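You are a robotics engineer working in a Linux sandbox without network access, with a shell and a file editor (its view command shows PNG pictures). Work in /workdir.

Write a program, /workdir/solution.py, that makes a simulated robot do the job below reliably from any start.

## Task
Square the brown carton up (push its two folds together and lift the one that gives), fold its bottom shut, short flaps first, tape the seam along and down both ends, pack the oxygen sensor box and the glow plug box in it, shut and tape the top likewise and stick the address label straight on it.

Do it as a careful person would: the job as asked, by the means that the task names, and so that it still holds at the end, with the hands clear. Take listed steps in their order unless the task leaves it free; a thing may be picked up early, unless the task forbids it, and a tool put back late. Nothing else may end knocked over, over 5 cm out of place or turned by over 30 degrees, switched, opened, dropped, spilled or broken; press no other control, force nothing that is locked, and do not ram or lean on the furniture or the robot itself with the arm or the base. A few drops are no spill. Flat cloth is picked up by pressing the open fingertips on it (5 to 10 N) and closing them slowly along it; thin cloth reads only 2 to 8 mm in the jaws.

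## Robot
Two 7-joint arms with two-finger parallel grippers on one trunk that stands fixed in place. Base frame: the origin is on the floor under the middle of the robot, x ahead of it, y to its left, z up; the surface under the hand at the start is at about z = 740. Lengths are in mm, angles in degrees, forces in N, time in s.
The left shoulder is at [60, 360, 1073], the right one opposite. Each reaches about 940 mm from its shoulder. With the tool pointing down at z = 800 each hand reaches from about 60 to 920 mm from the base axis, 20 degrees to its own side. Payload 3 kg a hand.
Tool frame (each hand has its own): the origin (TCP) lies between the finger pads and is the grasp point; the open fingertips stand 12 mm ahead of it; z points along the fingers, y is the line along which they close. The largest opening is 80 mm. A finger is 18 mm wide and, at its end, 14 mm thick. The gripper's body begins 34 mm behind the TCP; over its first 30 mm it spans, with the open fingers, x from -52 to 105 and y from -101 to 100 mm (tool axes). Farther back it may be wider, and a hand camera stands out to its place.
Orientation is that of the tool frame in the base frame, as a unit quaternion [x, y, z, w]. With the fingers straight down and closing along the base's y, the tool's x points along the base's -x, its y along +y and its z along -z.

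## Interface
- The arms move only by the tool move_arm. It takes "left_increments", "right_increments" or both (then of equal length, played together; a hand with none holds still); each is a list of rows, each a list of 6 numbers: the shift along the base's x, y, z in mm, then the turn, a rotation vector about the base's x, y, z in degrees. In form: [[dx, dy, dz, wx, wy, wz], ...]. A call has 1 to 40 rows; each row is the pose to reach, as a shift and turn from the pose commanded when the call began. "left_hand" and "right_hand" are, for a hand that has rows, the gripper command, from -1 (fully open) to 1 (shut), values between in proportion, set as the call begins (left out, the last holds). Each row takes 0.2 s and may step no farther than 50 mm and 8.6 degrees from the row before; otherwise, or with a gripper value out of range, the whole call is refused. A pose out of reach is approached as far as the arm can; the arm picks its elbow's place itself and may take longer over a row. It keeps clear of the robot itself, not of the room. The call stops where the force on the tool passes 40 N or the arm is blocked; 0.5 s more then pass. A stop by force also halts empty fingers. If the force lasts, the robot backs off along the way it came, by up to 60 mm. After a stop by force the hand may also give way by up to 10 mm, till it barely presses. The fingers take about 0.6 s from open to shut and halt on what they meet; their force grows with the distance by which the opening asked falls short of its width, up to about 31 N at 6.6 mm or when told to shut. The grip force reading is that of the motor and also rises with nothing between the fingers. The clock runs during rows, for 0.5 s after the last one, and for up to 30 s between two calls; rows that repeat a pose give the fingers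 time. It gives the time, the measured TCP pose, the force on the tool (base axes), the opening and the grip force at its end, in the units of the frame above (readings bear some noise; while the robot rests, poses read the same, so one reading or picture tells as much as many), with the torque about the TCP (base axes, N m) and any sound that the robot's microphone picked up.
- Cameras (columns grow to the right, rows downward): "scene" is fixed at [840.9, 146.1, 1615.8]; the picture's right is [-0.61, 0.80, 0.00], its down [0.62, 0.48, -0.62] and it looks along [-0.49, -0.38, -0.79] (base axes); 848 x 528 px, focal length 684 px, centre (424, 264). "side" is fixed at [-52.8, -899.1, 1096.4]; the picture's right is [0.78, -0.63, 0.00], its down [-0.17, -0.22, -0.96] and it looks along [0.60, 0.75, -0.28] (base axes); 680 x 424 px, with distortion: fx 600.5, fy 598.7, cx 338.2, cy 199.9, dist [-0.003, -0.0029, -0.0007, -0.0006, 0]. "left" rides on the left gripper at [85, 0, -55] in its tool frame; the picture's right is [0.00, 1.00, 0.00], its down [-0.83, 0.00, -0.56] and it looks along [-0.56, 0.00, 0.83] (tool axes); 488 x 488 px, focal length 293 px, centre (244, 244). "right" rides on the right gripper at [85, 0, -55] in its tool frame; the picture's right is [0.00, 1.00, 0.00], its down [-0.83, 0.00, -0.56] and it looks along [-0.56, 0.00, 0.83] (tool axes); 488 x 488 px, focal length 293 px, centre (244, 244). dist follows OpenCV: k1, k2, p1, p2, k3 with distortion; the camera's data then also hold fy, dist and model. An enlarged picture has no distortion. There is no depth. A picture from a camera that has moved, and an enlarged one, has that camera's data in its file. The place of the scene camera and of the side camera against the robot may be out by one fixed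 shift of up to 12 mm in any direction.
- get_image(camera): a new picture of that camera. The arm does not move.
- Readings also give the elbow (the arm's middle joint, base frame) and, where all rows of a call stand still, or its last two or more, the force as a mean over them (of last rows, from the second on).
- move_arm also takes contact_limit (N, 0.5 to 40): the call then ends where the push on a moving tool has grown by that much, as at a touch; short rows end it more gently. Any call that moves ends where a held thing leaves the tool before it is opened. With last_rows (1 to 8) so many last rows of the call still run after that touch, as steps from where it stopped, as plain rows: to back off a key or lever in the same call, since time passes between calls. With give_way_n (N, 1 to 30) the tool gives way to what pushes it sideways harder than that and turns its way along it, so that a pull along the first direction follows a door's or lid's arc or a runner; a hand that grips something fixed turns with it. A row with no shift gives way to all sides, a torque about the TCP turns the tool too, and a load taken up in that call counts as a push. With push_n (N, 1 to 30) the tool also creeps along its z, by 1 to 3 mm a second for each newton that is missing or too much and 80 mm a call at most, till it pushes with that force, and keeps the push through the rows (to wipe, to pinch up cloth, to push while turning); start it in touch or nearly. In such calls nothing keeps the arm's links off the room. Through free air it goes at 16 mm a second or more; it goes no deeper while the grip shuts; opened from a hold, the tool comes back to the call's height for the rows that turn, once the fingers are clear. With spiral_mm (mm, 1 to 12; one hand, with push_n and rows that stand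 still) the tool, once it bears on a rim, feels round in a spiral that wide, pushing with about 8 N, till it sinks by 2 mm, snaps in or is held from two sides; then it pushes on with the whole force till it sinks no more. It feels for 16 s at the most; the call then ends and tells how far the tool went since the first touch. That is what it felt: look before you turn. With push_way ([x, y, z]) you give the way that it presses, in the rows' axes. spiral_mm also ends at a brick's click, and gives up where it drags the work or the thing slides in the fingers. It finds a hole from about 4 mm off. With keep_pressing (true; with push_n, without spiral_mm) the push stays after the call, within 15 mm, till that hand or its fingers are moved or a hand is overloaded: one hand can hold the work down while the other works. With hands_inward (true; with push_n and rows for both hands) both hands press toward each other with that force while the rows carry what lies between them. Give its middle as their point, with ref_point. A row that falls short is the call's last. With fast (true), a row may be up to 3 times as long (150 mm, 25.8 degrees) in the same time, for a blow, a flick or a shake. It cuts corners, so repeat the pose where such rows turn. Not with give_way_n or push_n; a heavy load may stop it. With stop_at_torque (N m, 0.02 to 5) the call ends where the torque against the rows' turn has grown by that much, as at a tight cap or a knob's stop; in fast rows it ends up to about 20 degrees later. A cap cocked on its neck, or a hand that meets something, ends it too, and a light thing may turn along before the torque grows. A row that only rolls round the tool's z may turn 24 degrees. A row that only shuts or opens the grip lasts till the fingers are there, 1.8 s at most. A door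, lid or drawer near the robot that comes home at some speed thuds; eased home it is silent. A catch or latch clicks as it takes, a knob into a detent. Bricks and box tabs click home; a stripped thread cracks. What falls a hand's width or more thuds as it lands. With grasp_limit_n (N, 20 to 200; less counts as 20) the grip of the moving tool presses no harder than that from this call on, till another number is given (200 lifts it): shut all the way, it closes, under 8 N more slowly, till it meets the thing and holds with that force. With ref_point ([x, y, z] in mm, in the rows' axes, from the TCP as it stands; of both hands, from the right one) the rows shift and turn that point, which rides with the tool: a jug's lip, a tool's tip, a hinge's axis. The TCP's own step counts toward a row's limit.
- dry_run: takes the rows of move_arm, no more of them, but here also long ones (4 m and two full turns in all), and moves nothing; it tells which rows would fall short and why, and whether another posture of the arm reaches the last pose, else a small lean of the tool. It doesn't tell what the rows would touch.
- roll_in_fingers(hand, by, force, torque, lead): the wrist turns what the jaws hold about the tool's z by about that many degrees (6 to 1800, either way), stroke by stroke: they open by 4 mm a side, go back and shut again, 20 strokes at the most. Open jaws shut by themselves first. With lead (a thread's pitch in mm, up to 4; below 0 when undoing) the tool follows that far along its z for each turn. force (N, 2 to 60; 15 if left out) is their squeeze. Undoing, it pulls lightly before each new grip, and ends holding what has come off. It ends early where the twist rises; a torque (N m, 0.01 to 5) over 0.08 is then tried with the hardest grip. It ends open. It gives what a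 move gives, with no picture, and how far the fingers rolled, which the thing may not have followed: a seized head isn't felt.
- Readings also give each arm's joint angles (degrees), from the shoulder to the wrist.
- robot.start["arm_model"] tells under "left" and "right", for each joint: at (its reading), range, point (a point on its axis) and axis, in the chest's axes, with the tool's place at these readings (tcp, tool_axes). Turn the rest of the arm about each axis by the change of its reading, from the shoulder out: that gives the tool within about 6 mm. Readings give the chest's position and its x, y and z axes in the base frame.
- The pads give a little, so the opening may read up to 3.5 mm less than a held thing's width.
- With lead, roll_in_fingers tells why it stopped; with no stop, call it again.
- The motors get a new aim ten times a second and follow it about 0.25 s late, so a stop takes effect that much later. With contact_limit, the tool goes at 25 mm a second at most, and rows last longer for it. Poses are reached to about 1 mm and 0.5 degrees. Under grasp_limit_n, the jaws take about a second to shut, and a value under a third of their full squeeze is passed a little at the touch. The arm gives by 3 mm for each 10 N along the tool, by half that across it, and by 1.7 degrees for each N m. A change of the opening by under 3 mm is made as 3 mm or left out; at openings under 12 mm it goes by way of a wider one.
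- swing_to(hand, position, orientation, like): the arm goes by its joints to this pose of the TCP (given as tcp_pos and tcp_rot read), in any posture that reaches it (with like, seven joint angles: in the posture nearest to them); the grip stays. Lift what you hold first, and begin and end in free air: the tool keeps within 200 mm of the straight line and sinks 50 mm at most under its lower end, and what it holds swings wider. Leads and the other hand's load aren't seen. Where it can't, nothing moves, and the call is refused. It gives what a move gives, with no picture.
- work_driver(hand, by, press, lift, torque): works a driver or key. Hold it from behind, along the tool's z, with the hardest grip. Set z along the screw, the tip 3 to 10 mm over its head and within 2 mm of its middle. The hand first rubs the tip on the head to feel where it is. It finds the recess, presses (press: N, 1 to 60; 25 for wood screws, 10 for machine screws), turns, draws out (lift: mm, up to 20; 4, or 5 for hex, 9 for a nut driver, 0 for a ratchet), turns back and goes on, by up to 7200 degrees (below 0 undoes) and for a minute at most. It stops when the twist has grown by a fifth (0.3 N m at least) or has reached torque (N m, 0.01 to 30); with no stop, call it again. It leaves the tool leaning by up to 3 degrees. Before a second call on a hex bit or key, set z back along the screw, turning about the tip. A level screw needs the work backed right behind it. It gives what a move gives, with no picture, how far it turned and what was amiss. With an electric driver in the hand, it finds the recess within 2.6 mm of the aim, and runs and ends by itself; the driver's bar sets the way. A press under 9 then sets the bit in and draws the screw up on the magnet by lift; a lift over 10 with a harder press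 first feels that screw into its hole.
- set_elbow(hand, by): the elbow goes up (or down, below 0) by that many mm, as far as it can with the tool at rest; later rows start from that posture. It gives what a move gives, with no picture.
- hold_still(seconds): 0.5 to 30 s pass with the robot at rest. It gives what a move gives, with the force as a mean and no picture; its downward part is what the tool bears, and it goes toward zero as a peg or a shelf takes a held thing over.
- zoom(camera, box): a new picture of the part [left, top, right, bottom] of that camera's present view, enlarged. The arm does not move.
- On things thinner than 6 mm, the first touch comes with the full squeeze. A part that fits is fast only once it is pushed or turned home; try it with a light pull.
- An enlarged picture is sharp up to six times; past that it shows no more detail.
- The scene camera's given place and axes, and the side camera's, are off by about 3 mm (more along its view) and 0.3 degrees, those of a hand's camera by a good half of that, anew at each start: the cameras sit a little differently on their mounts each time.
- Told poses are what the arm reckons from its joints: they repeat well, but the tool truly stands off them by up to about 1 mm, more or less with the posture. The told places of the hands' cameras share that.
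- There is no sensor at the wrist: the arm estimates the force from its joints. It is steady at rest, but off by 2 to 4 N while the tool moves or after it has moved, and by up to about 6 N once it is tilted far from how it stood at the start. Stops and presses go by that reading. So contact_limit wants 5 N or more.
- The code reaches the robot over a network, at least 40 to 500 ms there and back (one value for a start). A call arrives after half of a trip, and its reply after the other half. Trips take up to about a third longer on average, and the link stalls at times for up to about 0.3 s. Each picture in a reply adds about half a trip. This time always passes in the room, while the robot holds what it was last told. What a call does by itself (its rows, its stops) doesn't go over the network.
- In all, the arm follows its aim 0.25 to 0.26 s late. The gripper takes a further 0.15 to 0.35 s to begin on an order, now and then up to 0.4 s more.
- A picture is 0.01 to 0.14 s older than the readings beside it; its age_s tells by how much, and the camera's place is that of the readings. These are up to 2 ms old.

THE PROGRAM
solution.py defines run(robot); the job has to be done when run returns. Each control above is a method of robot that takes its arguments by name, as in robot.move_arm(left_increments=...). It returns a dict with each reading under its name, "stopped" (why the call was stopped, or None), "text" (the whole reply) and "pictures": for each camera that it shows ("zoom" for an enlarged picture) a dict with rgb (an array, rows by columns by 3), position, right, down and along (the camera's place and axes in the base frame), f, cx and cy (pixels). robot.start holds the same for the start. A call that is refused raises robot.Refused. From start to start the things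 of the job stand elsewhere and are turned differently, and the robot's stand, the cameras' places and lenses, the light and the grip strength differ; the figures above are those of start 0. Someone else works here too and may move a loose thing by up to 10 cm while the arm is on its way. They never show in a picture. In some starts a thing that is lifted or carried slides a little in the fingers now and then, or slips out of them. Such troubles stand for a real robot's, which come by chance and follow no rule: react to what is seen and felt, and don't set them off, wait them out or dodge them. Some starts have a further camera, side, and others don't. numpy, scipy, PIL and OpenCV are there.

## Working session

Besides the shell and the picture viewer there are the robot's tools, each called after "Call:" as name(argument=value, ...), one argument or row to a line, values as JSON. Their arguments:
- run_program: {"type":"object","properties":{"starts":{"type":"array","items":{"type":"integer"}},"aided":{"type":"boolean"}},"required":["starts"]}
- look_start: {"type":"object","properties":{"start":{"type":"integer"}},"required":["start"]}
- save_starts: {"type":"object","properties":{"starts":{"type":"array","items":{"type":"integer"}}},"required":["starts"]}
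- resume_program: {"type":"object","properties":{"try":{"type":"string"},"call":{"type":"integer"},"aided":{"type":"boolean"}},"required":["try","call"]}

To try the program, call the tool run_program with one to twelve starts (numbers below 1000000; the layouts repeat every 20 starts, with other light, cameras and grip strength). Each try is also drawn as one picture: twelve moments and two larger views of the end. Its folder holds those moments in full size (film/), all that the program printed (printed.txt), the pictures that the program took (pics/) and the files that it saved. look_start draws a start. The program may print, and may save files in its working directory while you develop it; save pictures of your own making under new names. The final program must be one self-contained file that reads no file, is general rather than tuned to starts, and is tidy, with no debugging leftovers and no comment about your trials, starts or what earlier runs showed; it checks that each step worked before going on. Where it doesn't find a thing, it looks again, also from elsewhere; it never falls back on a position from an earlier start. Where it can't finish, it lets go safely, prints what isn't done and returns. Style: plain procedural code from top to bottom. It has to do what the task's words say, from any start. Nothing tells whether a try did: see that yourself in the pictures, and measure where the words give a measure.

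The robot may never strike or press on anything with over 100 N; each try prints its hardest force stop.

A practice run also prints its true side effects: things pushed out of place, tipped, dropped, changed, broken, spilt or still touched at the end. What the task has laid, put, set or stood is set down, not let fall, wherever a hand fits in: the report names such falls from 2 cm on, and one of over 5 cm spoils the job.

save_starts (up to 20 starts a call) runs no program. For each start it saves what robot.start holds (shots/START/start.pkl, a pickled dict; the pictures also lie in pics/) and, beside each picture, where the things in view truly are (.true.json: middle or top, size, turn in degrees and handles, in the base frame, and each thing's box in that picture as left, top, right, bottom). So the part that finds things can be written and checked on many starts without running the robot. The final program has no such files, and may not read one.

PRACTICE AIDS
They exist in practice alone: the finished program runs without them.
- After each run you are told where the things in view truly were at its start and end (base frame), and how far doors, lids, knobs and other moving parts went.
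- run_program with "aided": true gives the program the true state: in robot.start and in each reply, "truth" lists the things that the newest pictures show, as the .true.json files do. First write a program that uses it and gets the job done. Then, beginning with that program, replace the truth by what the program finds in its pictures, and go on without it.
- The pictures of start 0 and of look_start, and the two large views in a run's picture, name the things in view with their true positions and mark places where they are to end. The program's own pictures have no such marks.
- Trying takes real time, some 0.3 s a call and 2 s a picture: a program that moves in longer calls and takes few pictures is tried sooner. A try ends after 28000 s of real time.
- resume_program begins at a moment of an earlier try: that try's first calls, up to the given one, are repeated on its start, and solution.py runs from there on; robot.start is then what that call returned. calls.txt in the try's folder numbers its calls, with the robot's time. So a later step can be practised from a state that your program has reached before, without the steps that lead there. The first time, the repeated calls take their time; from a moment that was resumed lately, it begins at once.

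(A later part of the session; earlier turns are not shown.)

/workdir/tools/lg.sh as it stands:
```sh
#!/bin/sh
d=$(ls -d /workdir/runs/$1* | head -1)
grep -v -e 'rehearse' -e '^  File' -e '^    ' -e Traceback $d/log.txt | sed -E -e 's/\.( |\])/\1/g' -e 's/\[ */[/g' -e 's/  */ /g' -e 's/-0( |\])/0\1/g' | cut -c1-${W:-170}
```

```bash
cd /workdir; cat src/2_arms.py; cat src/3_strokes.py
```

```text
# ------------------------------------------------------------------ a model of the arms
# Balls (x, y, z, radius) that cover a hand in its tool frame; the first four are its fingers.
HAND = np.array([(0, y, z, r) for y, z, r in ((-27, 2, 10), (27, 2, 10), (-33, -20, 12), (33, -20, 12))]
                + [(0, y, -52, 18) for y in range(-84, 85, 24)] + [(0, y, -76, 25) for y in range(-76, 77, 38)]
                + [(-39, 0, -60, 15), (-39, 0, -72, 15), (100, 0, -67, 19), (65, 0, -80, 14), (0, 0, -135, 48),
                   (15, 68, -132, 27), (15, -68, -132, 27), (0, 0, -195, 52), (0, 0, -235, 54)], float)
NO_LOAD = np.zeros((0, 4))
USUAL_JOINTS = np.array([0, 0, 0, 120, 0, 60, -45.0])
REST = np.array([-20, -20, 0, 120, 0, 80, -20.0])


def load_arms(start):
    chest, axes = np.array(start['chest position']), np.array(start['chest axes']).T
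    for h in HANDS:
        model = start['arm_model'][h]
        axis = np.array([unit(axes @ a) for a in model['axis']])
        tip = shift(chest + axes @ model['tcp'])
        tip[:3, :3] = Rotation.from_matrix(axes @ np.array(model['tool_axes']).T).as_matrix()
        bot[h, 'arm'] = dict(at=np.array(model['at']), range=np.array(model['range']).T, axis=axis, tip=tip,
                             point=np.array(model['point']) @ axes.T + chest, cross=np.array([np.cross(np.eye(3), a) for a in axis]))


def forward(hand, joints):
    """Tool poses, joint points and joint axes for rows of joint angles."""
    arm = bot[hand, 'arm']
    angle = (joints - arm['at'])[..., None, None]
    turns = np.eye(3) + sin(angle) * arm['cross'] + (1 - cos(angle)) * (arm['cross'] @ arm['cross'])
    T = np.tile(np.eye(4), (len(joints), 1, 1))
    points, axes = np.zeros((2, len(joints), 7, 3))
    for i in range(7):
        points[:, i], axes[:, i] = T[:, :3, :3] @ arm['point'][i] + T[:, :3, 3], T[:, :3, :3] @ arm['axis'][i]
        T[:, :3, :3] = T[:, :3, :3] @ turns[:, i]
        T[:, :3, 3] = points[:, i] - T[:, :3, :3] @ arm['point'][i]
    return T @ arm['tip'], points, axes


def inverse(hand, joints, goals, rounds):
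    """The least joint motion toward the goals, and by how many mm they are still missed."""
    for i in range(rounds + 1):
        T, points, axes = forward(hand, joints)
        M = goals[:, :3, :3] @ np.swapaxes(T[:, :3, :3], 1, 2)
        spin = (M - np.swapaxes(M, 1, 2))[:, [2, 0, 1], [1, 2, 0]] / 2
        size = np.linalg.norm(spin, axis=1) + 1e-9
        spin *= (np.arctan2(size, (np.trace(M, axis1=1, axis2=2) - 1) / 2) / size)[:, None]
        error = np.hstack([(goals[:, :3, 3] - T[:, :3, 3]) / 1000, spin])
        if i == rounds:
            return joints, np.linalg.norm(error * [1000, 1000, 1000, 200, 200, 200], axis=1)
        J = np.concatenate([np.cross(axes, T[:, None, :3, 3] - points) / 1000, axes], axis=2)
        change = np.degrees(J @ np.linalg.solve(np.swapaxes(J, 1, 2) @ J + 1e-5 * np.eye(6), error[..., None]))[..., 0]
        change *= np.minimum(1, 30 / (np.abs(change).max(axis=1, keepdims=True) + 1e-9))
        joints = np.clip(joints + change, *bot[hand, 'arm']['range'])


def balls(hand, joints, load=NO_LOAD):
    """Balls that cover hand, load and arm (the six last are its fixed stand), for joint angles of any shape."""
    T, P, A = forward(hand, joints.reshape(-1, 7))
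    ahead = A[:, 4] * np.sign(np.sum(A[:, 4] * (P[:, 4] - P[:, 3]), axis=1, keepdims=True))
    links = [(P[:, 4] - ahead * d + A[:, 5] * s, r) for d, s, r in
             ((0, 0, 58), (0, 70, 58), (65, 90, 34), (120, 82, 32), (175, 50, 48), (230, 0, 60), (310, 0, 60))]
    links += [(P[:, 3] + A[:, 3] * s, 62) for s in (-55, 55)] + [(P[:, 0] + (P[:, 2] - P[:, 0]) * t, 62) for t in (0.85, 0.6)]
    links += [(P[:, 0] + (P[:, 2] - P[:, 0]) * 0.35, 62)] + [(P[:, 1] + A[:, 1] * s, 62) for s in (-70, 70)]
    links += [(P[:, 0] - Z * d, 75) for d in (0, 100, 200)]
    held = np.vstack([HAND, load])
    middles = np.concatenate([apply(T, held[:, :3]), np.stack([c for c, r in links], axis=1)], axis=1)
    radii = np.r_[held[:, 3], [r for c, r in links]]
    return middles.reshape(*joints.shape[:-1], -1, 3), radii


def gap(a, b):
    """The least distance between two sets of balls."""
    square = (a[0] ** 2).sum(-1)[..., :, None] + (b[0] ** 2).sum(-1)[..., None, :] - 2 * a[0] @ np.swapaxes(b[0], -1, -2)
    return (np.sqrt(np.maximum(square, 0)) - a[1][:, None] - b[1]).min(axis=(-1, -2))


def clearance(middles, radii, ignore=()):
    """The least distance of balls from the things that stand on the table."""
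    least = np.full(middles.shape[:-2], 1000.0)
    for name, blocks in world['blocks'].items():
        for T, half in blocks if name not in ignore else ():
            out = np.abs((middles - T[:3, 3]) @ T[:3, :3]) - half
            distance = np.linalg.norm(np.maximum(out, 0), axis=-1) + np.minimum(out.max(axis=-1), 0)
            least = np.minimum(least, (distance - radii).min(axis=-1))
    return least


def lack(have, want):
    """A cost that is nil where there is as much room as wanted, and 10 where there is none."""
    return 10 * (np.maximum(want - have, 0) / want) ** 2


def other(hand):
    return HANDS[1 - HANDS.index(hand)]


def arm_now(hand):
    return balls(hand, reading(hand, 'joint angles'), bot[hand, 'load'])


def follow(hand, rows, seeds, ignore=('carton',), load=NO_LOAD, beside=None):
    """For each column of rows of tool poses: the cost of the best posture that follows it, and its joint angles."""
    count = rows.shape[1]
    spread = np.random.default_rng(0).uniform(-1, 1, (seeds, 7)) * [50, 20, 50, 20, 110, 30, 0]
    spread[:2] = 0
    spread[:, 6] = np.resize([-75, 75], seeds)
    joints = np.tile(USUAL_JOINTS + spread, (count, 1))
    joints[:, 0] += np.repeat(np.degrees(np.arctan2(360 - rows[0, :, 1, 3] * SIDE[hand], rows[0, :, 0, 3])), seeds)
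    goals = np.repeat(rows, seeds, axis=1)
    joints, miss = inverse(hand, joints, goals[0], 18)
    track = [joints]
    for goal in goals[1:]:
        joints, missed = inverse(hand, joints, goal, 3)
        miss = np.maximum(miss, missed)
        track.append(joints)
    track = np.array(track)
    low, high = bot[hand, 'arm']['range']
    cost = 10 * np.maximum(miss - 1, 0) + lack(np.minimum(track - low, high - track).min(axis=(0, 2)), 10)
    cost += np.maximum(np.abs(np.diff(track, axis=0, prepend=track[:1])).max(axis=(0, 2)) - 25, 0) / 2
    cost += np.abs(track[..., [0, 2]]).max(axis=(0, 2)) / 100
    alive = cost < 100
    if alive.any():
        middles, radii = balls(hand, track[:, alive], load)
        moving = middles[..., :-6, :], radii[:-6]
        stand = arm_now(other(hand))
        cost[alive] += lack(clearance(*moving, ignore).min(axis=0), 15)
        cost[alive] += lack((middles[..., 4:len(HAND), 2] - radii[4:len(HAND)]).min(axis=(0, 2)) - TABLE, 15)
        cost[alive] += lack((middles[..., -17:-8, 2] - radii[-17:-8]).min(axis=(0, 2)) - TABLE, 50)
        cost[alive] += lack(gap(moving, (stand[0][-6:], stand[1][-6:])).min(axis=0), 30)
        cost[alive] += lack(gap((middles[..., :-15, :], radii[:-15]), (middles[..., -6:, :], radii[-6:])).min(axis=0), 30)
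        if beside is not None:
            cost[alive] += lack(gap(moving, (np.repeat(beside[0], seeds, axis=1)[:, alive], beside[1])).min(axis=0) + 5, 20)
    best = np.arange(count) * seeds + cost.reshape(count, seeds).argmin(axis=1)
    return cost[best], track[:, best]


def rehearse(paths, seeds=4, loads={}, **options):
    """The cost of playing paths together, and the joint angles. A path's entries are poses or stacks of alternatives."""
    hands = list(paths)
    keys = np.concatenate([np.reshape(paths[h], (len(paths[h]), -1, 4, 4)) for h in hands], axis=1)
    rows = np.split(np.array(filled(keys, 70, 16)), len(hands), axis=1)
    total, tracks, beside = 0, {}, None
    for h, own in zip(hands, rows):
        cost, tracks[h] = follow(h, own, seeds, load=loads.get(h, NO_LOAD), beside=beside, **options)
        total = total + cost
        beside = balls(h, tracks[h], loads.get(h, NO_LOAD))
    return total, tracks


def at(frames, paths):
    """A stroke put into each of several frames."""
    return {h: np.asarray(frames) @ np.array(p)[:, None] for h, p in paths.items()}


def easiest(options, lay_out, **how):
    """The one of several options whose stroke the arms play most easily."""
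    strokes = [lay_out(option) for option in options]
    cost = rehearse({h: np.stack([s[h] for s in strokes], axis=1) for h in strokes[0]}, **how)[0]
    return options[int(cost.argmin())]


# ------------------------------------------------------------------ going from one stroke to the next
def swing(hand, joints):
    T = forward(hand, joints[None])[0][0]
    reply = call('swing_to', hand=hand, position=T[:3, 3].tolist(), like=joints.tolist(),
                 orientation=Rotation.from_matrix(T[:3, :3]).as_quat().tolist())
    bot[hand] = measured(hand)
    if reply['stopped']:
        raise Trouble(reply['stopped'])


def room_on_way(legs):
    """The least room that swings by the joints, one after the other, leave to the things and the other arm."""
    now = {h: reading(h, 'joint angles') for h in HANDS}
    least = []
    for hand, joints in legs:
        middles, radii = balls(hand, np.linspace(now[hand], joints, 20), bot[hand, 'load'])
        moving = middles[:, :-6], radii[:-6]
        room = np.minimum(clearance(*moving), gap(moving, balls(other(hand), now[other(hand)], bot[other(hand), 'load'])) + 20)
        least.append(np.minimum(room, (moving[0][..., 2] - moving[1]).min(axis=1) - TABLE)[1:].min())
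        now[hand] = joints
    return min(least)


def travel(goals):
    """Swing the arms to postures, directly where there is room, else by way of their rest."""
    direct = [[(h, goals[h]) for h in order] for order in itertools.permutations(goals)]
    detours = [[(h, REST) for h in first] + legs
               for first in (['left'], ['right'], HANDS, HANDS[::-1]) for legs in direct]
    routes = [legs for legs in direct + detours if all(h in goals or not bot[h, 'busy'] for h, joints in legs)]
    refusal = None
    for attempt in range(4):
        legs = routes.pop(int(np.argmax([min(room_on_way(legs), 35) for legs in routes])))
        try:
            for hand, joints in legs:
                if np.abs(joints - reading(hand, 'joint angles')).max() > 1:
                    swing(hand, joints)
            return
        except bot['robot'].Refused as error:
            refusal = error
            if not routes:
                break
    raise Trouble('no way for the arm: %s' % refusal)


def rest(*hands):
    travel({h: REST for h in hands})


def take_up(frame, paths, **how):
    """Bring the hands to the start of a stroke, in postures that can play all of it."""
    cost, tracks = rehearse(at([frame], paths), seeds=40, **how)
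    if cost[0] > 60:
        raise Trouble('the arms have no room for this')
    goals = {h: track[0, 0] for h, track in tracks.items()}
    for h in HANDS:
        if h not in goals and not bot[h, 'busy'] and gap(balls(other(h), tracks[other(h)]), arm_now(h)).min() < 60:
            goals[h] = REST
    travel(goals)
    stroke(frame, paths, slice(1), speed=100)


# ------------------------------------------------------------------ the carton and the strokes that work it
# The carton's frame lies in the middle of its walls, x along the seam and z toward the end that is worked on.
BOARD = 3.5
LENGTH, WIDTH, FLAP = 240.0, 170.0, 86.0
HALF = np.array([LENGTH / 2 + BOARD, WIDTH / 2 + BOARD, 52.3])     # outside, when shut
SHORT_HINGE = np.array([(LENGTH + BOARD) / 2, 0, 46.0])
LONG_HINGE = np.array([0, (WIDTH + BOARD) / 2, 50.0])
RIM = 137.0                                                       # the height of open flaps
OPEN = np.array([HALF[0], HALF[1], RIM])
TIP, PAD = 12.0, 14.0                                             # a finger's reach past the TCP and its thickness

# The tape gun's frame lies in the middle of its outline, x toward the nose and z along the roll's axle.
ROLLER, ROLLER_RADIUS = np.array([141.5, -50.5, 0]), 12.0
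ROLL, ROLL_RADIUS = np.array([36.0, 9.0, 0]), 53.5
GUN_HALF_HEIGHT = 29.0
GUN = np.array([(x, -16.5, 0, 16) for x in range(-140, -20, 25)] + [(105, -35, -10, 24), (141.5, -50.5, 14, 13), (141.5, -50.5, -14, 13)]
               + [(36 + 26 * cos(a), 9 + 26 * sin(a), 0, 33) for a in range(0, 360, 60)], float)

LABEL_LENGTH, LABEL_WIDTH, FEEDER_HEIGHT = 114.0, 76.0, 75.0


def corners(low, high):
    return np.array(list(itertools.product(*zip(low, high))), float)


def paired(rows):
    """Paths for both hands from rows of (left, right) poses."""
    return dict(zip(HANDS, map(list, zip(*rows))))


def flat_press():
    """Fingertips down on the flat carton. A lying carton's frame is under the wall that stays down, x toward the left fold."""
    return {h: [tool((115 * SIDE[h] - WIDTH / 2, 0, z + TIP), -Z, X * SIDE[h]) for z in (200, 60, 16)] for h in HANDS}


def drift(angle):
    """How far the carton is pushed to the right as it opens, which keeps its left wall off the left hand."""
    return np.interp(angle, [15, 55, 90], [0, 30, 100])


def fold_poses(angle, squeeze):
    """Fingers at the two folds of a carton opened by an angle.

    The left wall rises against the back of the left hand; at last the right hand leans over till its back lies on the top."""
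    fold = LENGTH / 2 - drift(angle)
    left = turn(Y, np.interp(angle, [60, 100], [0, 18])) @ tool((0, 0, TIP), -Z, X)
    left = raised(left, 2 - apply(left, np.array([[9, 0, TIP]]))[0, 2])
    back = apply(left, np.array([(-9, 0, TIP), (-52, 0, -46), (-52, 0, -81)]))
    wall = (np.maximum(back[:, 2] - BOARD, 0) * -cos(angle) + BOARD) / sin(angle)
    reach = max(BOARD * sin(angle) - back[0, 0], *(wall - back[:, 0])[1:])
    lean = np.interp(angle, [25, 70, 100], [0, 30, 48])
    out, down = np.array([-cos(lean), 0, sin(lean)]), np.array([-sin(lean), 0, -cos(lean)])
    corner = np.array([fold - LENGTH - WIDTH * cos(angle), 0, BOARD + WIDTH * sin(angle)])
    skin = BOARD * max(sin(angle - lean), sin(lean)) - squeeze
    return shift(X * (fold + reach - squeeze)) @ left, tool(corner + down * (7.4 - TIP) + out * (skin + 9), down, out)


def squaring(angle=2, squeeze=10.0):
    """Down beside the folds, squeeze, and lift the right fold until the walls stand."""
    angles = [angle] + [a for a in (5, 8, 14, *range(20, 101, 10)) if a > angle + 2]
    rows = [[raised(T, z) for T in fold_poses(angle, -7)] for z in (200, 70, 0)]
    return paired(rows + [fold_poses(a, np.interp(a, [8, 20, 40], [squeeze, 3, 0.7])) for a in angles])


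def overbending():
    """Board springs back, so the walls are pushed on well past square and eased back."""
    there = [fold_poses(a, 0.7)[1] for a in (100, 109, 118, 127, 136)]
    back = [shift(X * (drift(a) - drift(90))) @ fold_poses(a, -2.5)[1] for a in (130, 120, 110, 100, 90, 80)]
    return {'right': there + back + [shift(way) @ back[-1] for way in ((-30, 0, 50), (-50, 0, 150))]}


def trimming(angle):
    """Fingertips on the top of the lying carton draw it over the wall below."""
    top = WIDTH + 2 * BOARD + TIP
    return {'right': [tool((x, 0, top + up), -Z, -X) for x, up in ((-40, 120), (-40, 25), (-40, -1.5), (WIDTH * cos(angle) - 40, -1.5),
                                                                   (WIDTH * cos(angle) - 40, 25), (-40, 120))]}


def tips_on_walls(axis, spot, camera, clear):
    """Flat fingertips on two opposite walls, or that far clear of them."""
    return [tool(spot + axis * side * (HALF @ axis + TIP + clear), -axis * side, camera) for side in (1, -1)]


def carried(start, end, lift, outline, count=6):
    """Frames from start to end that keep the lowest corner of the outline just over the table."""
    frames = [blend(start, end, part) for part in np.linspace(0, 1, count)]
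    floor = apply(start, outline)[:, 2].min()
    return [raised(T, floor + lift - apply(T, outline)[:, 2].min()) for T in frames] + [end]


def rolling(start, end, axis, spot, camera, outline):
    """Squeeze two walls between the fingertips, roll the carton from start to end in the air and let go."""
    def hold(frame, clear, up=0):
        return [raised(frame @ T, up) for T in tips_on_walls(axis, spot, camera, clear)]
    rows = [hold(start, 35, 200), hold(start, 20), hold(start, 4), hold(start, -3.5)]
    rows += [hold(frame, -3.5) for frame in carried(start, end, 12, outline)]
    return paired(rows + [hold(end, 8), hold(end, 15, 70), hold(end, 40, 220)])


def standing_up(start, end):
    """From lying on a long wall to standing bottom up."""
    lying = start @ shift(Z * HALF[1]) @ turn(X, -90)
    return rolling(lying, end @ shift(Z * RIM), X, np.array([0, -55, 10]), Z - Y, corners(-OPEN, OPEN))


def on_end(frame):
    return frame @ shift(Z * HALF[0]) @ turn(Y, 90)


def turning_on_end(start, end):
    """From standing bottom up to standing on a short wall, the open top toward the robot."""
    return rolling(start @ shift(Z * RIM), on_end(end), Y, np.array([-45, 0, 0]), Z - X, corners(-OPEN, HALF))


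def carrying(start, end, flap, offset, spread, skew=0.0):
    """Pinch the two long flaps, carry the carton from start to end, squaring it on the way, and bend the flaps outward."""
    def hold(frame, up=0, out=0, along=offset, askew=0.0):
        return [frame @ tool((s * (along + flap * LONG_HINGE[1] * sin(askew)), flap * s * (LONG_HINGE[1] + out), RIM - 14 + up), -Z, X * s * offset)
                for s in (1, -1)]
    rows = [hold(start, up, askew=skew) for up in (120, 45, 0, 10)] + [hold(blend(start, end, 0.5), 10), hold(end, 10), hold(end)]
    if spread:
        return paired(rows + [hold(end, 0, 34), hold(end, 0, 34, 0), hold(end, -2, 85, 0), hold(end, 0, 45, 0), hold(end, 120, 45, 0)])
    return paired(rows + [hold(end, 120)])


def pinching(height, spread=False):
    return carrying(shift(Z * height), shift(Z * height), 1, 80, spread)


def flap_point(hinge, outward, angle, radius):
    """A point on the outer face of a flap that is folded in by an angle."""
    return hinge + (Z * cos(angle) - outward * sin(angle)) * radius + (outward * cos(angle) + Z * sin(angle)) * BOARD / 2


def short_flap_folding(camera):
    """One finger of each open hand takes a short flap far past flat, so that it springs back to flat."""
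    def poses(angle, radius, up=0):
        reach = 40 + (PAD if angle <= 90 else 0)
        return [tool(flap_point(SHORT_HINGE * (s, 1, 1), X * s, angle, radius) + (reach * s, -33 * camera, TIP + up), -Z, Y * camera)
                for s in (1, -1)]
    rows = [poses(-14, 62, 140), poses(-14, 62, 45)] + [poses(a, 62) for a in (-14, 0, 15, 30, 45, 60, 75, 90)]
    rows += [poses(a, r) for a, r in ((105, 46), (120, 42), (135, 39), (150, 38), (177, 38), (140, 40), (115, 40), (91, 40))]
    return paired(rows + [poses(91, 40, 40), poses(91, 40, 200)])


def long_flap_folding():
    def poses(angle, up=0):
        lean = np.interp(angle, [0, 90], [8, 25])
        both = []
        for s in (1, -1):
            T = tool((0, 0, 0), -Z * cos(lean) - Y * s * sin(lean), Y * s)
            face = Y * s * cos(angle) + Z * sin(angle)
            edges = apply(T, np.array([(-9, 0, TIP), (9, 0, TIP)]))
            point = flap_point(LONG_HINGE * (1, s, 1), Y * s, angle, 56) + (25 * s, 0, up)
            both.append(shift(point - edges[0] + face * max(0, (edges[0] - edges[1]) @ face)) @ T)
        return both
    rows = [poses(-32, 140), poses(-32, 55)] + [poses(a) for a in (-32, -15, 0, 15, 30, 45, 60, 75, 95, 70, 50, 30)]
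    return paired(rows + [poses(10, 130)])


def gun_grip(lean=10.0, along=-45.0):
    """The tool pose in the gun's frame, with the hand leaning toward the end of the handle."""
    return shift((along, -16.5, 3)) @ turn(Y, -lean) @ tool((0, 0, 0), -Z, -X)


def gun_load(grip):
    return np.column_stack([apply(np.linalg.inv(grip), GUN[:, :3]), GUN[:, 3]])


def gun_at(x, height, lean):
    """The gun in the carton's frame: its roller over the seam at x, the handle leaning the way it goes, toward -x."""
    return shift((x, 0, HALF[2] + height)) @ tool((0, 0, 0), -Y, X * sin(lean) - Z * cos(lean)) @ shift(-ROLLER)


def holding(x, height, y=0.0):
    """The fingertips on both long flaps, astride the seam."""
    return tool((x, y, HALF[2] + TIP + height), -Z, -X)


def taping(grip):
    """The main poses of laying the tape; the left hand holds the carton ahead of the gun, then behind it."""
    rows = [((-95, 110), (170, 100, 15)), ((-95, 0), (155, 20, 0)), ((-95, 0), (150, -50, -10)), ((-95, 0), (130, -50, -10)),
            ((-95, 0), (130, 9, -10)), ((-95, 0), (30, 9, 0)), ((-95, 30, 130), (30, 9, 0)), ((-20, 30, 220), (30, 9, 0)),
            ((80, 30, 220), (-115, 9, 55)), ((80, 0), (-115, 9, 55)), ((80, 0), (-130, -55, 55)), ((80, 0), (-165, -70, 30)),
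            ((80, 110), (-175, 60, 30))]
    return paired([(holding(*hold), gun_at(*gun) @ grip) for hold, gun in rows])


def righting(lean):
    """The left hand pinches the upper flap of the carton that stands on a short wall, and tips it onto its bottom."""
    start, end = on_end(np.eye(4)), shift((50, 0, HALF[2])) @ turn(Y, 180)
    grip = tool((-SHORT_HINGE[0], 0, -124), Z * cos(lean) - Y * sin(lean), Y)
    off = [grip @ shift((0, 0, -back)) for back in (40, 90)]
    tipping = [T @ grip for T in carried(start, end, 0, corners(-OPEN, HALF), 10)[:-1]]
    return {'left': [raised(start @ off[1], 40), start @ off[0]] + tipping + [end @ off[0], raised(end @ off[1], 60)]}


def picking(grip, hand):
    return {hand: [raised(grip, z) for z in (210, 70, 0)]}


def box_grip(size, off_middle):
    """The tool pose on a box, in a frame under its middle with x along it; the camera is toward +x."""
    return tool((-off_middle, 0, size[2] - 9), -Z, X)


def packing(size, floor, camera):
    """A box goes in across the seam; the hand with its camera only just fits between the long walls."""
    return picking(tool((0, -33 * camera, floor + size[2] - 9), -Z, Y * camera), 'left')


def pitched(point, pitch):
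    return tool(point, X * cos(pitch) - Z * sin(pitch), Y)


def peeling():
    """Taking the label by the end that sticks out, in a frame at that end with x along it."""
    points = (-50, 0, 160), (-32, 0, 40), (-30, 0, 0), (2, 0, 0), (8, 0, 20), (0, 0, 45), (-30, 0, 110), (-40, 0, 170)
    return {'left': [pitched(p, 47) for p in points]}


def labelling():
    """The free end goes down first, then the middle; the right hand holds the carton while the fingers peel off."""
    def back(pitch):
        return Z * sin(pitch) - X * cos(pitch)
    far = np.array([LABEL_LENGTH / 2, HALF[1] / 2, HALF[2]])
    rows = [pitched(far + back(rest) * 76 + back(pitch) * 33 + Z * up, pitch) for pitch, rest, up in
            ((47, 57, 120), (47, 57, 25), (47, 50, -1), (50, 35, -1), (55, 20, -1), (62, 0, 1))]
    rows += [shift(way) @ rows[-1] for way in ((-12, 0, -6), (-45, 0, -6), (-55, 0, 110))]
    steady = [tool((95, -62, HALF[2] + TIP + up), -Z, -Y) for up in [130, 20] + [-2] * 6 + [130]]
    return {'left': rows, 'right': steady}
```

```bash
cd /workdir; cat src/5_steps.py; cat dev/harness.py; cat tools/go.sh
```

```text
# ------------------------------------------------------------------ choosing where to work
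def rim_points(half, middle=(0, 0)):
    sides = np.linspace(-1, 1, 9)
    return np.array([(middle[0] + half[0] * a, middle[1] + half[1] * b, 30) for a in sides for b in sides if max(abs(a), abs(b)) == 1])


def best_place(azimuths, strokes, footprint, support, height=0.0):
    """The place near the carton where it stands free and the arms can play all the strokes, each given as (paths, loads)."""
    here = world['carton']
    grid = itertools.product(range(320, 721, 20), range(-380, 1, 25), azimuths)
    frames = np.array([here] + [place(*figures) for figures in grid])
    cost = np.linalg.norm(frames[:, :3, 3] - here[:3, 3], axis=1) / 150 + np.linalg.norm(twist(here, frames), axis=1) / 60
    cost[1:] += 1
    for T, room in ((frames, 25), (blend(np.broadcast_to(here, frames.shape), frames, 0.5), 10)):
        cost += lack(clearance(apply(T, footprint), 0, ('carton',)), room)
    feet = apply(frames, support)
    cost += lack((feet[..., 0] - world['edge'][0] - world['edge'][1] * feet[..., 1]).min(axis=1), 20)
    frames = frames @ shift(Z * height)
    for paths, loads in strokes:
        for h, poses in at(frames, paths).items():
            held = np.vstack([HAND, loads.get(h, NO_LOAD)])
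            alive = cost < 30
            cost[alive] += lack(clearance(apply(poses[:, alive], held[:, :3]), held[:, 3], ('carton',)).min(axis=0), 12) / 2
    for paths, loads in strokes:
        alive = np.argsort(cost)[:700]
        alive = alive[cost[alive] < cost[alive[0]] + 25]
        frames, cost = frames[alive], cost[alive] + rehearse(at(frames[alive], paths), loads=loads)[0]
    return frames[cost.argmin()] @ shift(-Z * height)


def apart(a, b):
    return np.linalg.norm(a[:3, 3] - b[:3, 3]) + 2 * np.linalg.norm(twist(a, b))


# ------------------------------------------------------------------ the steps
def find_lying(angle):
    frame, (angle,) = find_carton(lying_shape, [angle], [8], (20, 30) if angle < 8 else (42, 50))
    world['angle'] = angle
    return frame, angle


def find_standing(height, angles):
    frame, (*angles, world['skew']) = find_carton(lambda *a: standing_shape(height, a[:4], a[4]), [*angles, 0], [12, 12, 12, 12, 6])
    return frame, angles


def first_look():
    views = survey()
    guesses = [(*(p[:2] + np.array([cos(a), sin(a)]) * WIDTH / 2), a) for p in patches(views, 'brown', 0, 30000) for a in range(10, 180, 20)]
    if not guesses:
        raise Trouble('could not find the carton')
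    note_carton(place(*fit_carton(views, lambda: lying_shape(2), guesses, ())[0]), lying_shape(2))
    world['angle'] = 2


def slide_flat(start, end):
    paths = flat_press()
    take_up(start, paths)
    stroke(start, paths, slice(1, 2), speed=150, opening=80)
    stroke(start, paths, slice(2, 3))
    nudge(HANDS, Z * -5, speed=10, push_n=7)
    nudge(HANDS, Z * 0, push_n=7)
    move({h: [end @ np.linalg.inv(start) @ bot[h]] for h in HANDS}, swivel=12, push_n=7)
    stroke(end, paths, slice(1, None, -1), speed=100)
    note_carton(end, lying_shape(2))


def open_walls(frame, angle):
    frame = frame @ shift(X * drift(angle))
    paths, further = squaring(angle, min(10 + 1.3 * bot['failures'], 12.6)), overbending()
    take_up(frame, paths)
    stroke(frame, paths, slice(1, 2), speed=150, opening=40)
    stroke(frame, paths, slice(2, 3), speed=40)
    stroke(frame, paths, slice(3, 4), speed=15)
    if angle < 8:
        stroke(frame, paths, slice(4, 9), speed=30)
        if np.linalg.norm(reading('right', 'force')) > 18:
            stroke(frame, paths, slice(7, 1, -1), speed=30)
            raise Trouble('the carton tilted and did not open')
    stroke(frame, paths, slice(9 if angle < 8 else 4, None), speed=40)
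    for _ in range(2):
        nudge(['right'], Z * 0, push_n=18, push_way=[0, 0, -1], keep_pressing=True)
    move({'left': [frame @ shift(way) @ paths['left'][-1] for way in ((20, 0, 10), (50, 0, 90), (130, 0, 240))]}, speed=100)
    bot['right'] = frame @ further['right'][0]
    stroke(frame, further, slice(1, 5), speed=35, push_n=15, push_way=[0, 0, -1])
    call('hold_still', seconds=15 if angle < 8 else 30)
    stroke(frame, further, slice(5, -2), speed=20)
    stroke(frame, further, slice(-2, None), speed=100)
    note_carton(frame @ shift(-X * drift(90)), lying_shape(90))


def square_up():
    frame, angle = find_lying(world['angle'])
    if angle < 8:
        angle, squared = 2, shift(-X * drift(90))
        flat = rim_points(((LENGTH + WIDTH) / 2, RIM), (-WIDTH / 2, 0))
        strokes = [(squaring(), {}), (overbending(), {}), (standing_up(squared, squared), {})]
        goal = best_place(np.arange(67.5, 121, 7.5), strokes, flat, rim_points((LENGTH / 2, 70)))
        if apart(frame, goal) > 1:
            slide_flat(frame, goal)
            frame = find_lying(2)[0]
    if angle < 87:
        open_walls(frame, angle)
        frame, angle = find_lying(90)
    for _ in range(3):
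        if 1.2 < abs(angle - 90) < 15:
            paths = trimming(angle)
            take_up(frame, paths)
            stroke(frame, paths, slice(1, 2), speed=120, opening=40)
            stroke(frame, paths, slice(2, 5), speed=15)
            stroke(frame, paths, slice(5, None), speed=120)
            frame, angle = find_lying(90)
    if abs(angle - 90) > 3:
        raise Trouble('the walls stand at %.0f degrees' % angle)


def roll(paths):
    take_up(np.eye(4), paths)
    move({h: p[1] for h, p in paths.items()}, speed=80, opening=45)
    stroke(np.eye(4), paths, slice(2, 3))
    stroke(np.eye(4), paths, slice(3, 4), speed=15)
    stroke(np.eye(4), paths, slice(4, -4), speed=75, swivel=20)
    stroke(np.eye(4), paths, slice(-4, -2), speed=25)
    stroke(np.eye(4), paths, slice(-2, None), speed=100)


def stand_bottom_up():
    start = world['carton']
    end = best_place(np.arange(67.5, 121, 7.5), [(standing_up(np.eye(4), np.eye(4)), {}), (pinching(RIM), {})],
                     rim_points(HALF), rim_points(HALF))
    roll(standing_up(start, end))
    note_carton(end, standing_shape(RIM, [0] * 4))
    find_standing(RIM, [0] * 4)


def carry(end, height, spread):
    up = shift(Z * height)
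    def lay_out(option):
        return carrying(world['carton'] @ up, end @ up, *option, spread, world['skew'] if abs(world['skew']) > 2 else 0)
    paths = lay_out(easiest(list(itertools.product((1, -1), (85, 62, 100, -85))), lay_out))
    take_up(np.eye(4), paths)
    stroke(np.eye(4), paths, slice(1, 2), speed=120, opening=80)
    stroke(np.eye(4), paths, slice(2, 3))
    jaws(HANDS, 0)
    if not all(1.5 < reading(h, 'opening') < 6 for h in HANDS):
        raise Trouble('a flap is not between the fingers')
    stroke(np.eye(4), paths, slice(3, 6), speed=60, swivel=20)
    stroke(np.eye(4), paths, slice(6, 7), speed=25)
    world['carton'] = end
    jaws(HANDS, 80)
    if spread:
        stroke(np.eye(4), paths, slice(7, -1))
    stroke(np.eye(4), paths, slice(-1, None), speed=120)


def fold_short_flaps(height):
    """Bring the carton to where the short flaps can be folded, bend the long ones out of the hands' way, and fold."""
    paths = short_flap_folding(1)
    strokes = [(paths, {}), (pinching(0, True), {})]
    carry(best_place(np.arange(40, 76, 5), strokes, rim_points(HALF), rim_points(HALF), height), height, True)
    frame = raised(find_standing(height, [0, 0, -15, -15])[0], height)
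    take_up(frame, paths)
    stroke(frame, paths, slice(1, 2), speed=120, opening=80)
    stroke(frame, paths, slice(2, 10))
    stroke(frame, paths, slice(10, 15), speed=20)
    if bot['failures']:
        call('hold_still', seconds=3 * bot['failures'])
    stroke(frame, paths, slice(15, -1), speed=30)
    stroke(frame, paths, slice(-1, None), speed=150)
    if min(find_standing(height, [90, 90, -15, -15])[1][:2]) < 55:
        raise Trouble('a short flap did not stay down')


def fold_long_flaps(height):
    grip = gun_grip()
    strokes = [(taping(grip), {'right': gun_load(grip)}), (long_flap_folding(), {}), (pinching(0), {})]
    if height == RIM:
        strokes.append((turning_on_end(shift(-Z * RIM), shift(-Z * RIM)), {}))
    else:
        strokes.append((labelling(), {}))
    carry(best_place(np.arange(-10, 51, 5), strokes, rim_points(HALF), rim_points(HALF), height), height, False)
    frame = raised(find_standing(height, [90, 90, -8, -8])[0], height)
    paths = long_flap_folding()
    take_up(frame, paths)
    stroke(frame, paths, slice(1, 2), speed=120, opening=80)
    feel_way(frame, paths, slice(2, 9), 18)
    stroke(frame, paths, slice(9, 11), speed=20)
    call('hold_still', seconds=6)
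    stroke(frame, paths, slice(11, -1), speed=30)
    stroke(frame, paths, slice(-1, None), speed=150)
    if min(find_standing(height, [90, 90, 50, 50])[1][2:]) < 35:
        raise Trouble('a long flap did not stay down')


def come_over(name, finder, hand, grip):
    """Bring the open hand over a thing, and lower as long as its camera shows the thing where it was."""
    for _ in range(4):
        paths = picking(grip(world[name]), hand)
        take_up(np.eye(4), paths, ignore=(name,))
        jaws([hand], 80)
        for row in range(2):
            stroke(np.eye(4), paths, slice(row, row + 1), speed=120)
            expected, found = world[name], finder([photo(hand)])
            if found is None:
                stroke(np.eye(4), paths, slice(1), speed=120)
                survey()
                break
            moved = apart(grip(found), grip(expected)) > 20
            world[name] = blend(expected, found, 0.5) if row and not moved else found
            if moved:
                stroke(np.eye(4), paths, slice(1), speed=120)
                break
            paths = picking(grip(world[name]), hand)
        else:
            return paths
    raise Trouble('could not get over the ' + name)


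def take_gun():
    grip = gun_grip()
    paths = come_over('tape gun', find_gun, 'right', lambda pose: pose @ grip)
    world.setdefault('home', world['tape gun'])
    feel_way(np.eye(4), paths, slice(2, 3))
    jaws(['right'], 0, grasp_limit_n=200)
    jaws(['right'], 0)
    if not 18 < reading('right', 'opening') < 25:
        raise Trouble('the handle is not between the fingers')
    bot['right', 'load'], bot['right', 'busy'] = gun_load(grip), True
    del world['blocks']['tape gun']
    stroke(np.eye(4), paths, slice(1, None, -1), speed=100)


def bear_on(way, force, most):
    """Step the right hand along a way until it presses with a force; gives how far it went."""
    nudge(['right'], way * 3, speed=15)
    free, gone, push = reading('right', 'force'), 3, 0
    while push < force:
        step = 2 if push < force - 2 else 1
        gone += step
        if gone > most:
            raise Trouble('the roller does not meet the carton')
        nudge(['right'], way * step)
        push = (free - reading('right', 'force')) @ way
    return gone


def tape_seam(height):
    frame, grip = raised(world['carton'], height), gun_grip()
    along = frame[:3, 0]

    def gun(*keys, **options):
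        bot['heard'].clear()
        move({'right': [frame @ gun_at(*key) @ grip for key in keys]}, **options)
        return bot['heard'].count('rip')

    def hold(*keys, **options):
        move({'left': [frame @ holding(*key) for key in keys]}, **options)
    take_up(frame, taping(grip), loads={'right': gun_load(grip)})
    hold((-95, 25), opening=80)
    hold((-95, -4.5), opening=14, speed=30)
    gun((155, 20, 0), (150, -55, -10), (145, -55, -10), speed=80)
    x = 145 - bear_on(-along, 5.5, 28)
    gun((x, -4, -10), speed=20)
    gun((x + 4, 6, -10), (x + 2, 16, -10), (116, 21, -5), speed=20)
    z = 21 - bear_on(-Z, 8, 22)
    gun((30, z, 0), speed=30)
    hold((-95, 30), (-95, 30, 130), (-20, 30, 220), speed=120)
    gun((-118, z, 10), speed=30)
    hold((80, 30, 220), (80, 25), speed=120)
    hold((80, -4.5), speed=25)
    gun((-118, z + 7, 10), (-122, 18, 62), (-138, 14, 62), (-144, -8, 62), speed=50)
    x = bear_on(along, 7, 26) - 144
    gun((x, -55, 62), speed=20)
    world['x'] = x


STEPS = [('find the things', first_look),
         ('square the carton', square_up),
         ('stand it bottom up', stand_bottom_up),
         ('fold the short bottom flaps', lambda: fold_short_flaps(RIM)),
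         ('fold the long bottom flaps', lambda: fold_long_flaps(RIM)),
         ('take the tape gun', take_gun),
         ('tape the bottom', lambda: tape_seam(RIM))]


def begin(robot):
    bot.update(robot=robot, reply=robot.start, heard=[], failures=0)
    world.update(blocks={}, packed=[])
    load_arms(robot.start)
    for h in HANDS:
        bot[h], bot[h, 'load'], bot[h, 'busy'] = measured(h), NO_LOAD, False


# ---- development harness
import pickle, time, base64, traceback
np.set_printoptions(precision=1, suppress=True, linewidth=200)
DEV = dict(calls=0, truth={})
class Proxy:
    def __init__(s, r): s.r = r; s.start = r.start; s.Refused = r.Refused
    def __getattr__(s, n):
        def f(**k):
            DEV['calls'] += 1
            r = getattr(s.r, n)(**k)
            for x in r.get('truth') or []: DEV['truth'][x['name']] = x
            skip = ('stops so far', 't:', 'left_', 'right_', 'chest', 'left joints allow', 'right joints allow', 'hardest press')
            e = [l[:150] for l in r['text'].split('\n') if l and not l.startswith(skip)] if n in ('move_arm', 'swing_to') else []
            if n in ('move_arm', 'swing_to'):
                log('  #%d %s L%s F%s o%.0f R%s F%s o%.0f %s' % (DEV['calls'], n[:5], np.round(r['left_tcp_pos']), np.round(r['left_force']), r['left_opening'], np.round(r['right_tcp_pos']), np.round(r['right_force']), r['right_opening'], e or ''), np.round(r['right_wrist_torque'], 1) if bot['right', 'busy'] else '', near(r), short_truth() if VERBOSE else '')
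            return r
        return f
def log(*a):
    with open('log.txt', 'a') as f: print(*a, file=f)
def say(*a):
    log(*a); print(*a)
def joints_text():
    return ' '.join('%s=%.0f' % (''.join(w[0] for w in n.split()[2:]), x['now']) for n, x in sorted(DEV['truth'].items()) if 'now' in x)
def true_carton():
    t = DEV['truth']; w = [t.get('brown carton' + k) for k in ('', ' back wall')]
    if not all(w): return ''
    return 'true front %s yaw %s tilt %s mid %s' % (w[0]['centre'], w[0]['yaw'], w[0]['tilt'], (np.array(w[0]['centre']) + w[1]['centre']) / 2)
def wrap(name, after):
    inner = globals()[name]
    def f(*a, **k):
        t = time.process_time(); r = inner(*a, **k); after(r, time.process_time() - t, *a); return r
    globals()[name] = f
def fig(T): return None if T is None else np.r_[T[:2, 3], azimuth(T)]
wrap('fit', lambda r, t, *a: log('  fit', r[0], 'q%.2f %.1fs' % (r[1], t)))
wrap('find_carton', lambda r, t, *a: log(' carton', fig(r[0]), r[1], true_carton(), flaps_text()))
wrap('best_place', lambda r, t, *a: log(' place', fig(r), '%.0fs' % t))
wrap('rehearse', lambda r, t, *a: log('  rehearse n%d best %.1f' % (len(r[0]), r[0].min())))
def after_survey(r, t):
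    log(' edge', world['edge'])
    for k, n in (('tape gun', 'red tape gun'), ('feeder', 'label feeder'), ('leaflet', 'leaflet'), *zip(BOXES, BOXES)):
        x = DEV['truth'].get(n, {}); log(' ', k, fig(world.get(k)), 'true', x.get('centre'), x.get('yaw'))
wrap('survey', after_survey)
def run(robot):
    if STATE:
        b, w, DEV['calls'] = pickle.loads(base64.b64decode(STATE)); bot.update(b); bot.setdefault('failures', 0); world.setdefault('skew', 0); world.update(w); bot['robot'] = Proxy(robot)
        if 'left_tcp_pos' in robot.start: bot['reply'] = robot.start
    else: begin(Proxy(robot))
    for i, (name, step) in list(enumerate(STEPS))[FIRST:LAST]:
        b = {k: v for k, v in bot.items() if k != 'robot'}; b['reply'] = {k: v for k, v in b['reply'].items() if k not in ('pictures', 'truth')}
        pickle.dump((b, world, DEV['calls']), open('state%d.pkl' % i, 'wb'))
        log('STEP', i, name, 'call', DEV['calls'], 't', bot['reply']['t'])
        try:
            (attempt(step) if RETRY else step())
        except Exception as e:
            say('FAILED', i, name, repr(e)); log(traceback.format_exc()); return
    b = {k: v for k, v in bot.items() if k != 'robot'}; b['reply'] = {k: v for k, v in b['reply'].items() if k not in ('pictures', 'truth')}
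    pickle.dump((b, world, DEV['calls']), open('state%d.pkl' % (i + 1), 'wb'))
    say('DONE to', i, 'call', DEV['calls'])
def enter(robot):
    b, w, DEV['calls'] = pickle.loads(base64.b64decode(STATE)); bot.update(b); bot.setdefault('failures', 0); world.setdefault('skew', 0); world.update(w); bot['robot'] = Proxy(robot)
    if 'left_tcp_pos' in robot.start: bot['reply'] = robot.start
    else: call('hold_still', seconds=0.5)
    for h in HANDS: bot[h] = measured(h)
def show(tag='', names=('lw',)):
    t = DEV['truth'].get('brown carton', {})
    log(tag, 'front', t.get('centre'), t.get('yaw'), 'tilt', t.get('tilt'), [w for w in joints_text().split() if w.split('=')[0] in names])
def zoom_at(cam, at, size, name):
    v = call('get_image', camera=cam)['pictures'][cam]; c = project(v, np.array(at, float)); r = size * v['f'] / ((at - v['position']) @ v['along']) / 2
    z = call('zoom', camera=cam, box=[int(max(0, c[0] - r)), int(max(0, c[1] - r)), int(min(v['rgb'].shape[1], c[0] + r)), int(min(v['rgb'].shape[0], c[1] + r))])
    cv2.imwrite(name + '.png', z['pictures']['zoom']['rgb'][..., ::-1])

def near(r):
    g = gap(*[balls(h, np.array(r[h + '_joint angles']), bot[h, 'load']) for h in HANDS])
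    return 'gap%.0f' % g if g < 40 else ''
def short_truth():
    t = DEV['truth'].get('brown carton', {})
    text = '%s %s t%s ' % (np.array(t.get('centre', [])), t.get('yaw'), t.get('tilt')) + ' '.join(w for w in joints_text().split() if w[:2] not in ('bw', 'rw') and abs(float(w.split('=')[1])) > 1)
    old, DEV['text'] = DEV.get('text'), text
    return '| ' + text if text != old else ''
def flaps_text():
    return ' '.join(w for w in joints_text().split() if w[:2] not in ('bw', 'rw') and abs(float(w.split('=')[1])) > 1)
wrap('find_gun', lambda r, t, *a: log(' gun', fig(r), DEV['truth'].get('red tape gun', {}).get('centre'), DEV['truth'].get('red tape gun', {}).get('yaw')))
#!/bin/sh
# shortened log of the newest run
d=$(ls -d /workdir/runs/* | tail -1); W=${W:-200} /workdir/tools/lg.sh $(basename $d) | grep -v -e 'swing.*o[0-9]* *$' -e '^ fit' | sed -E 's/move_ //'
```

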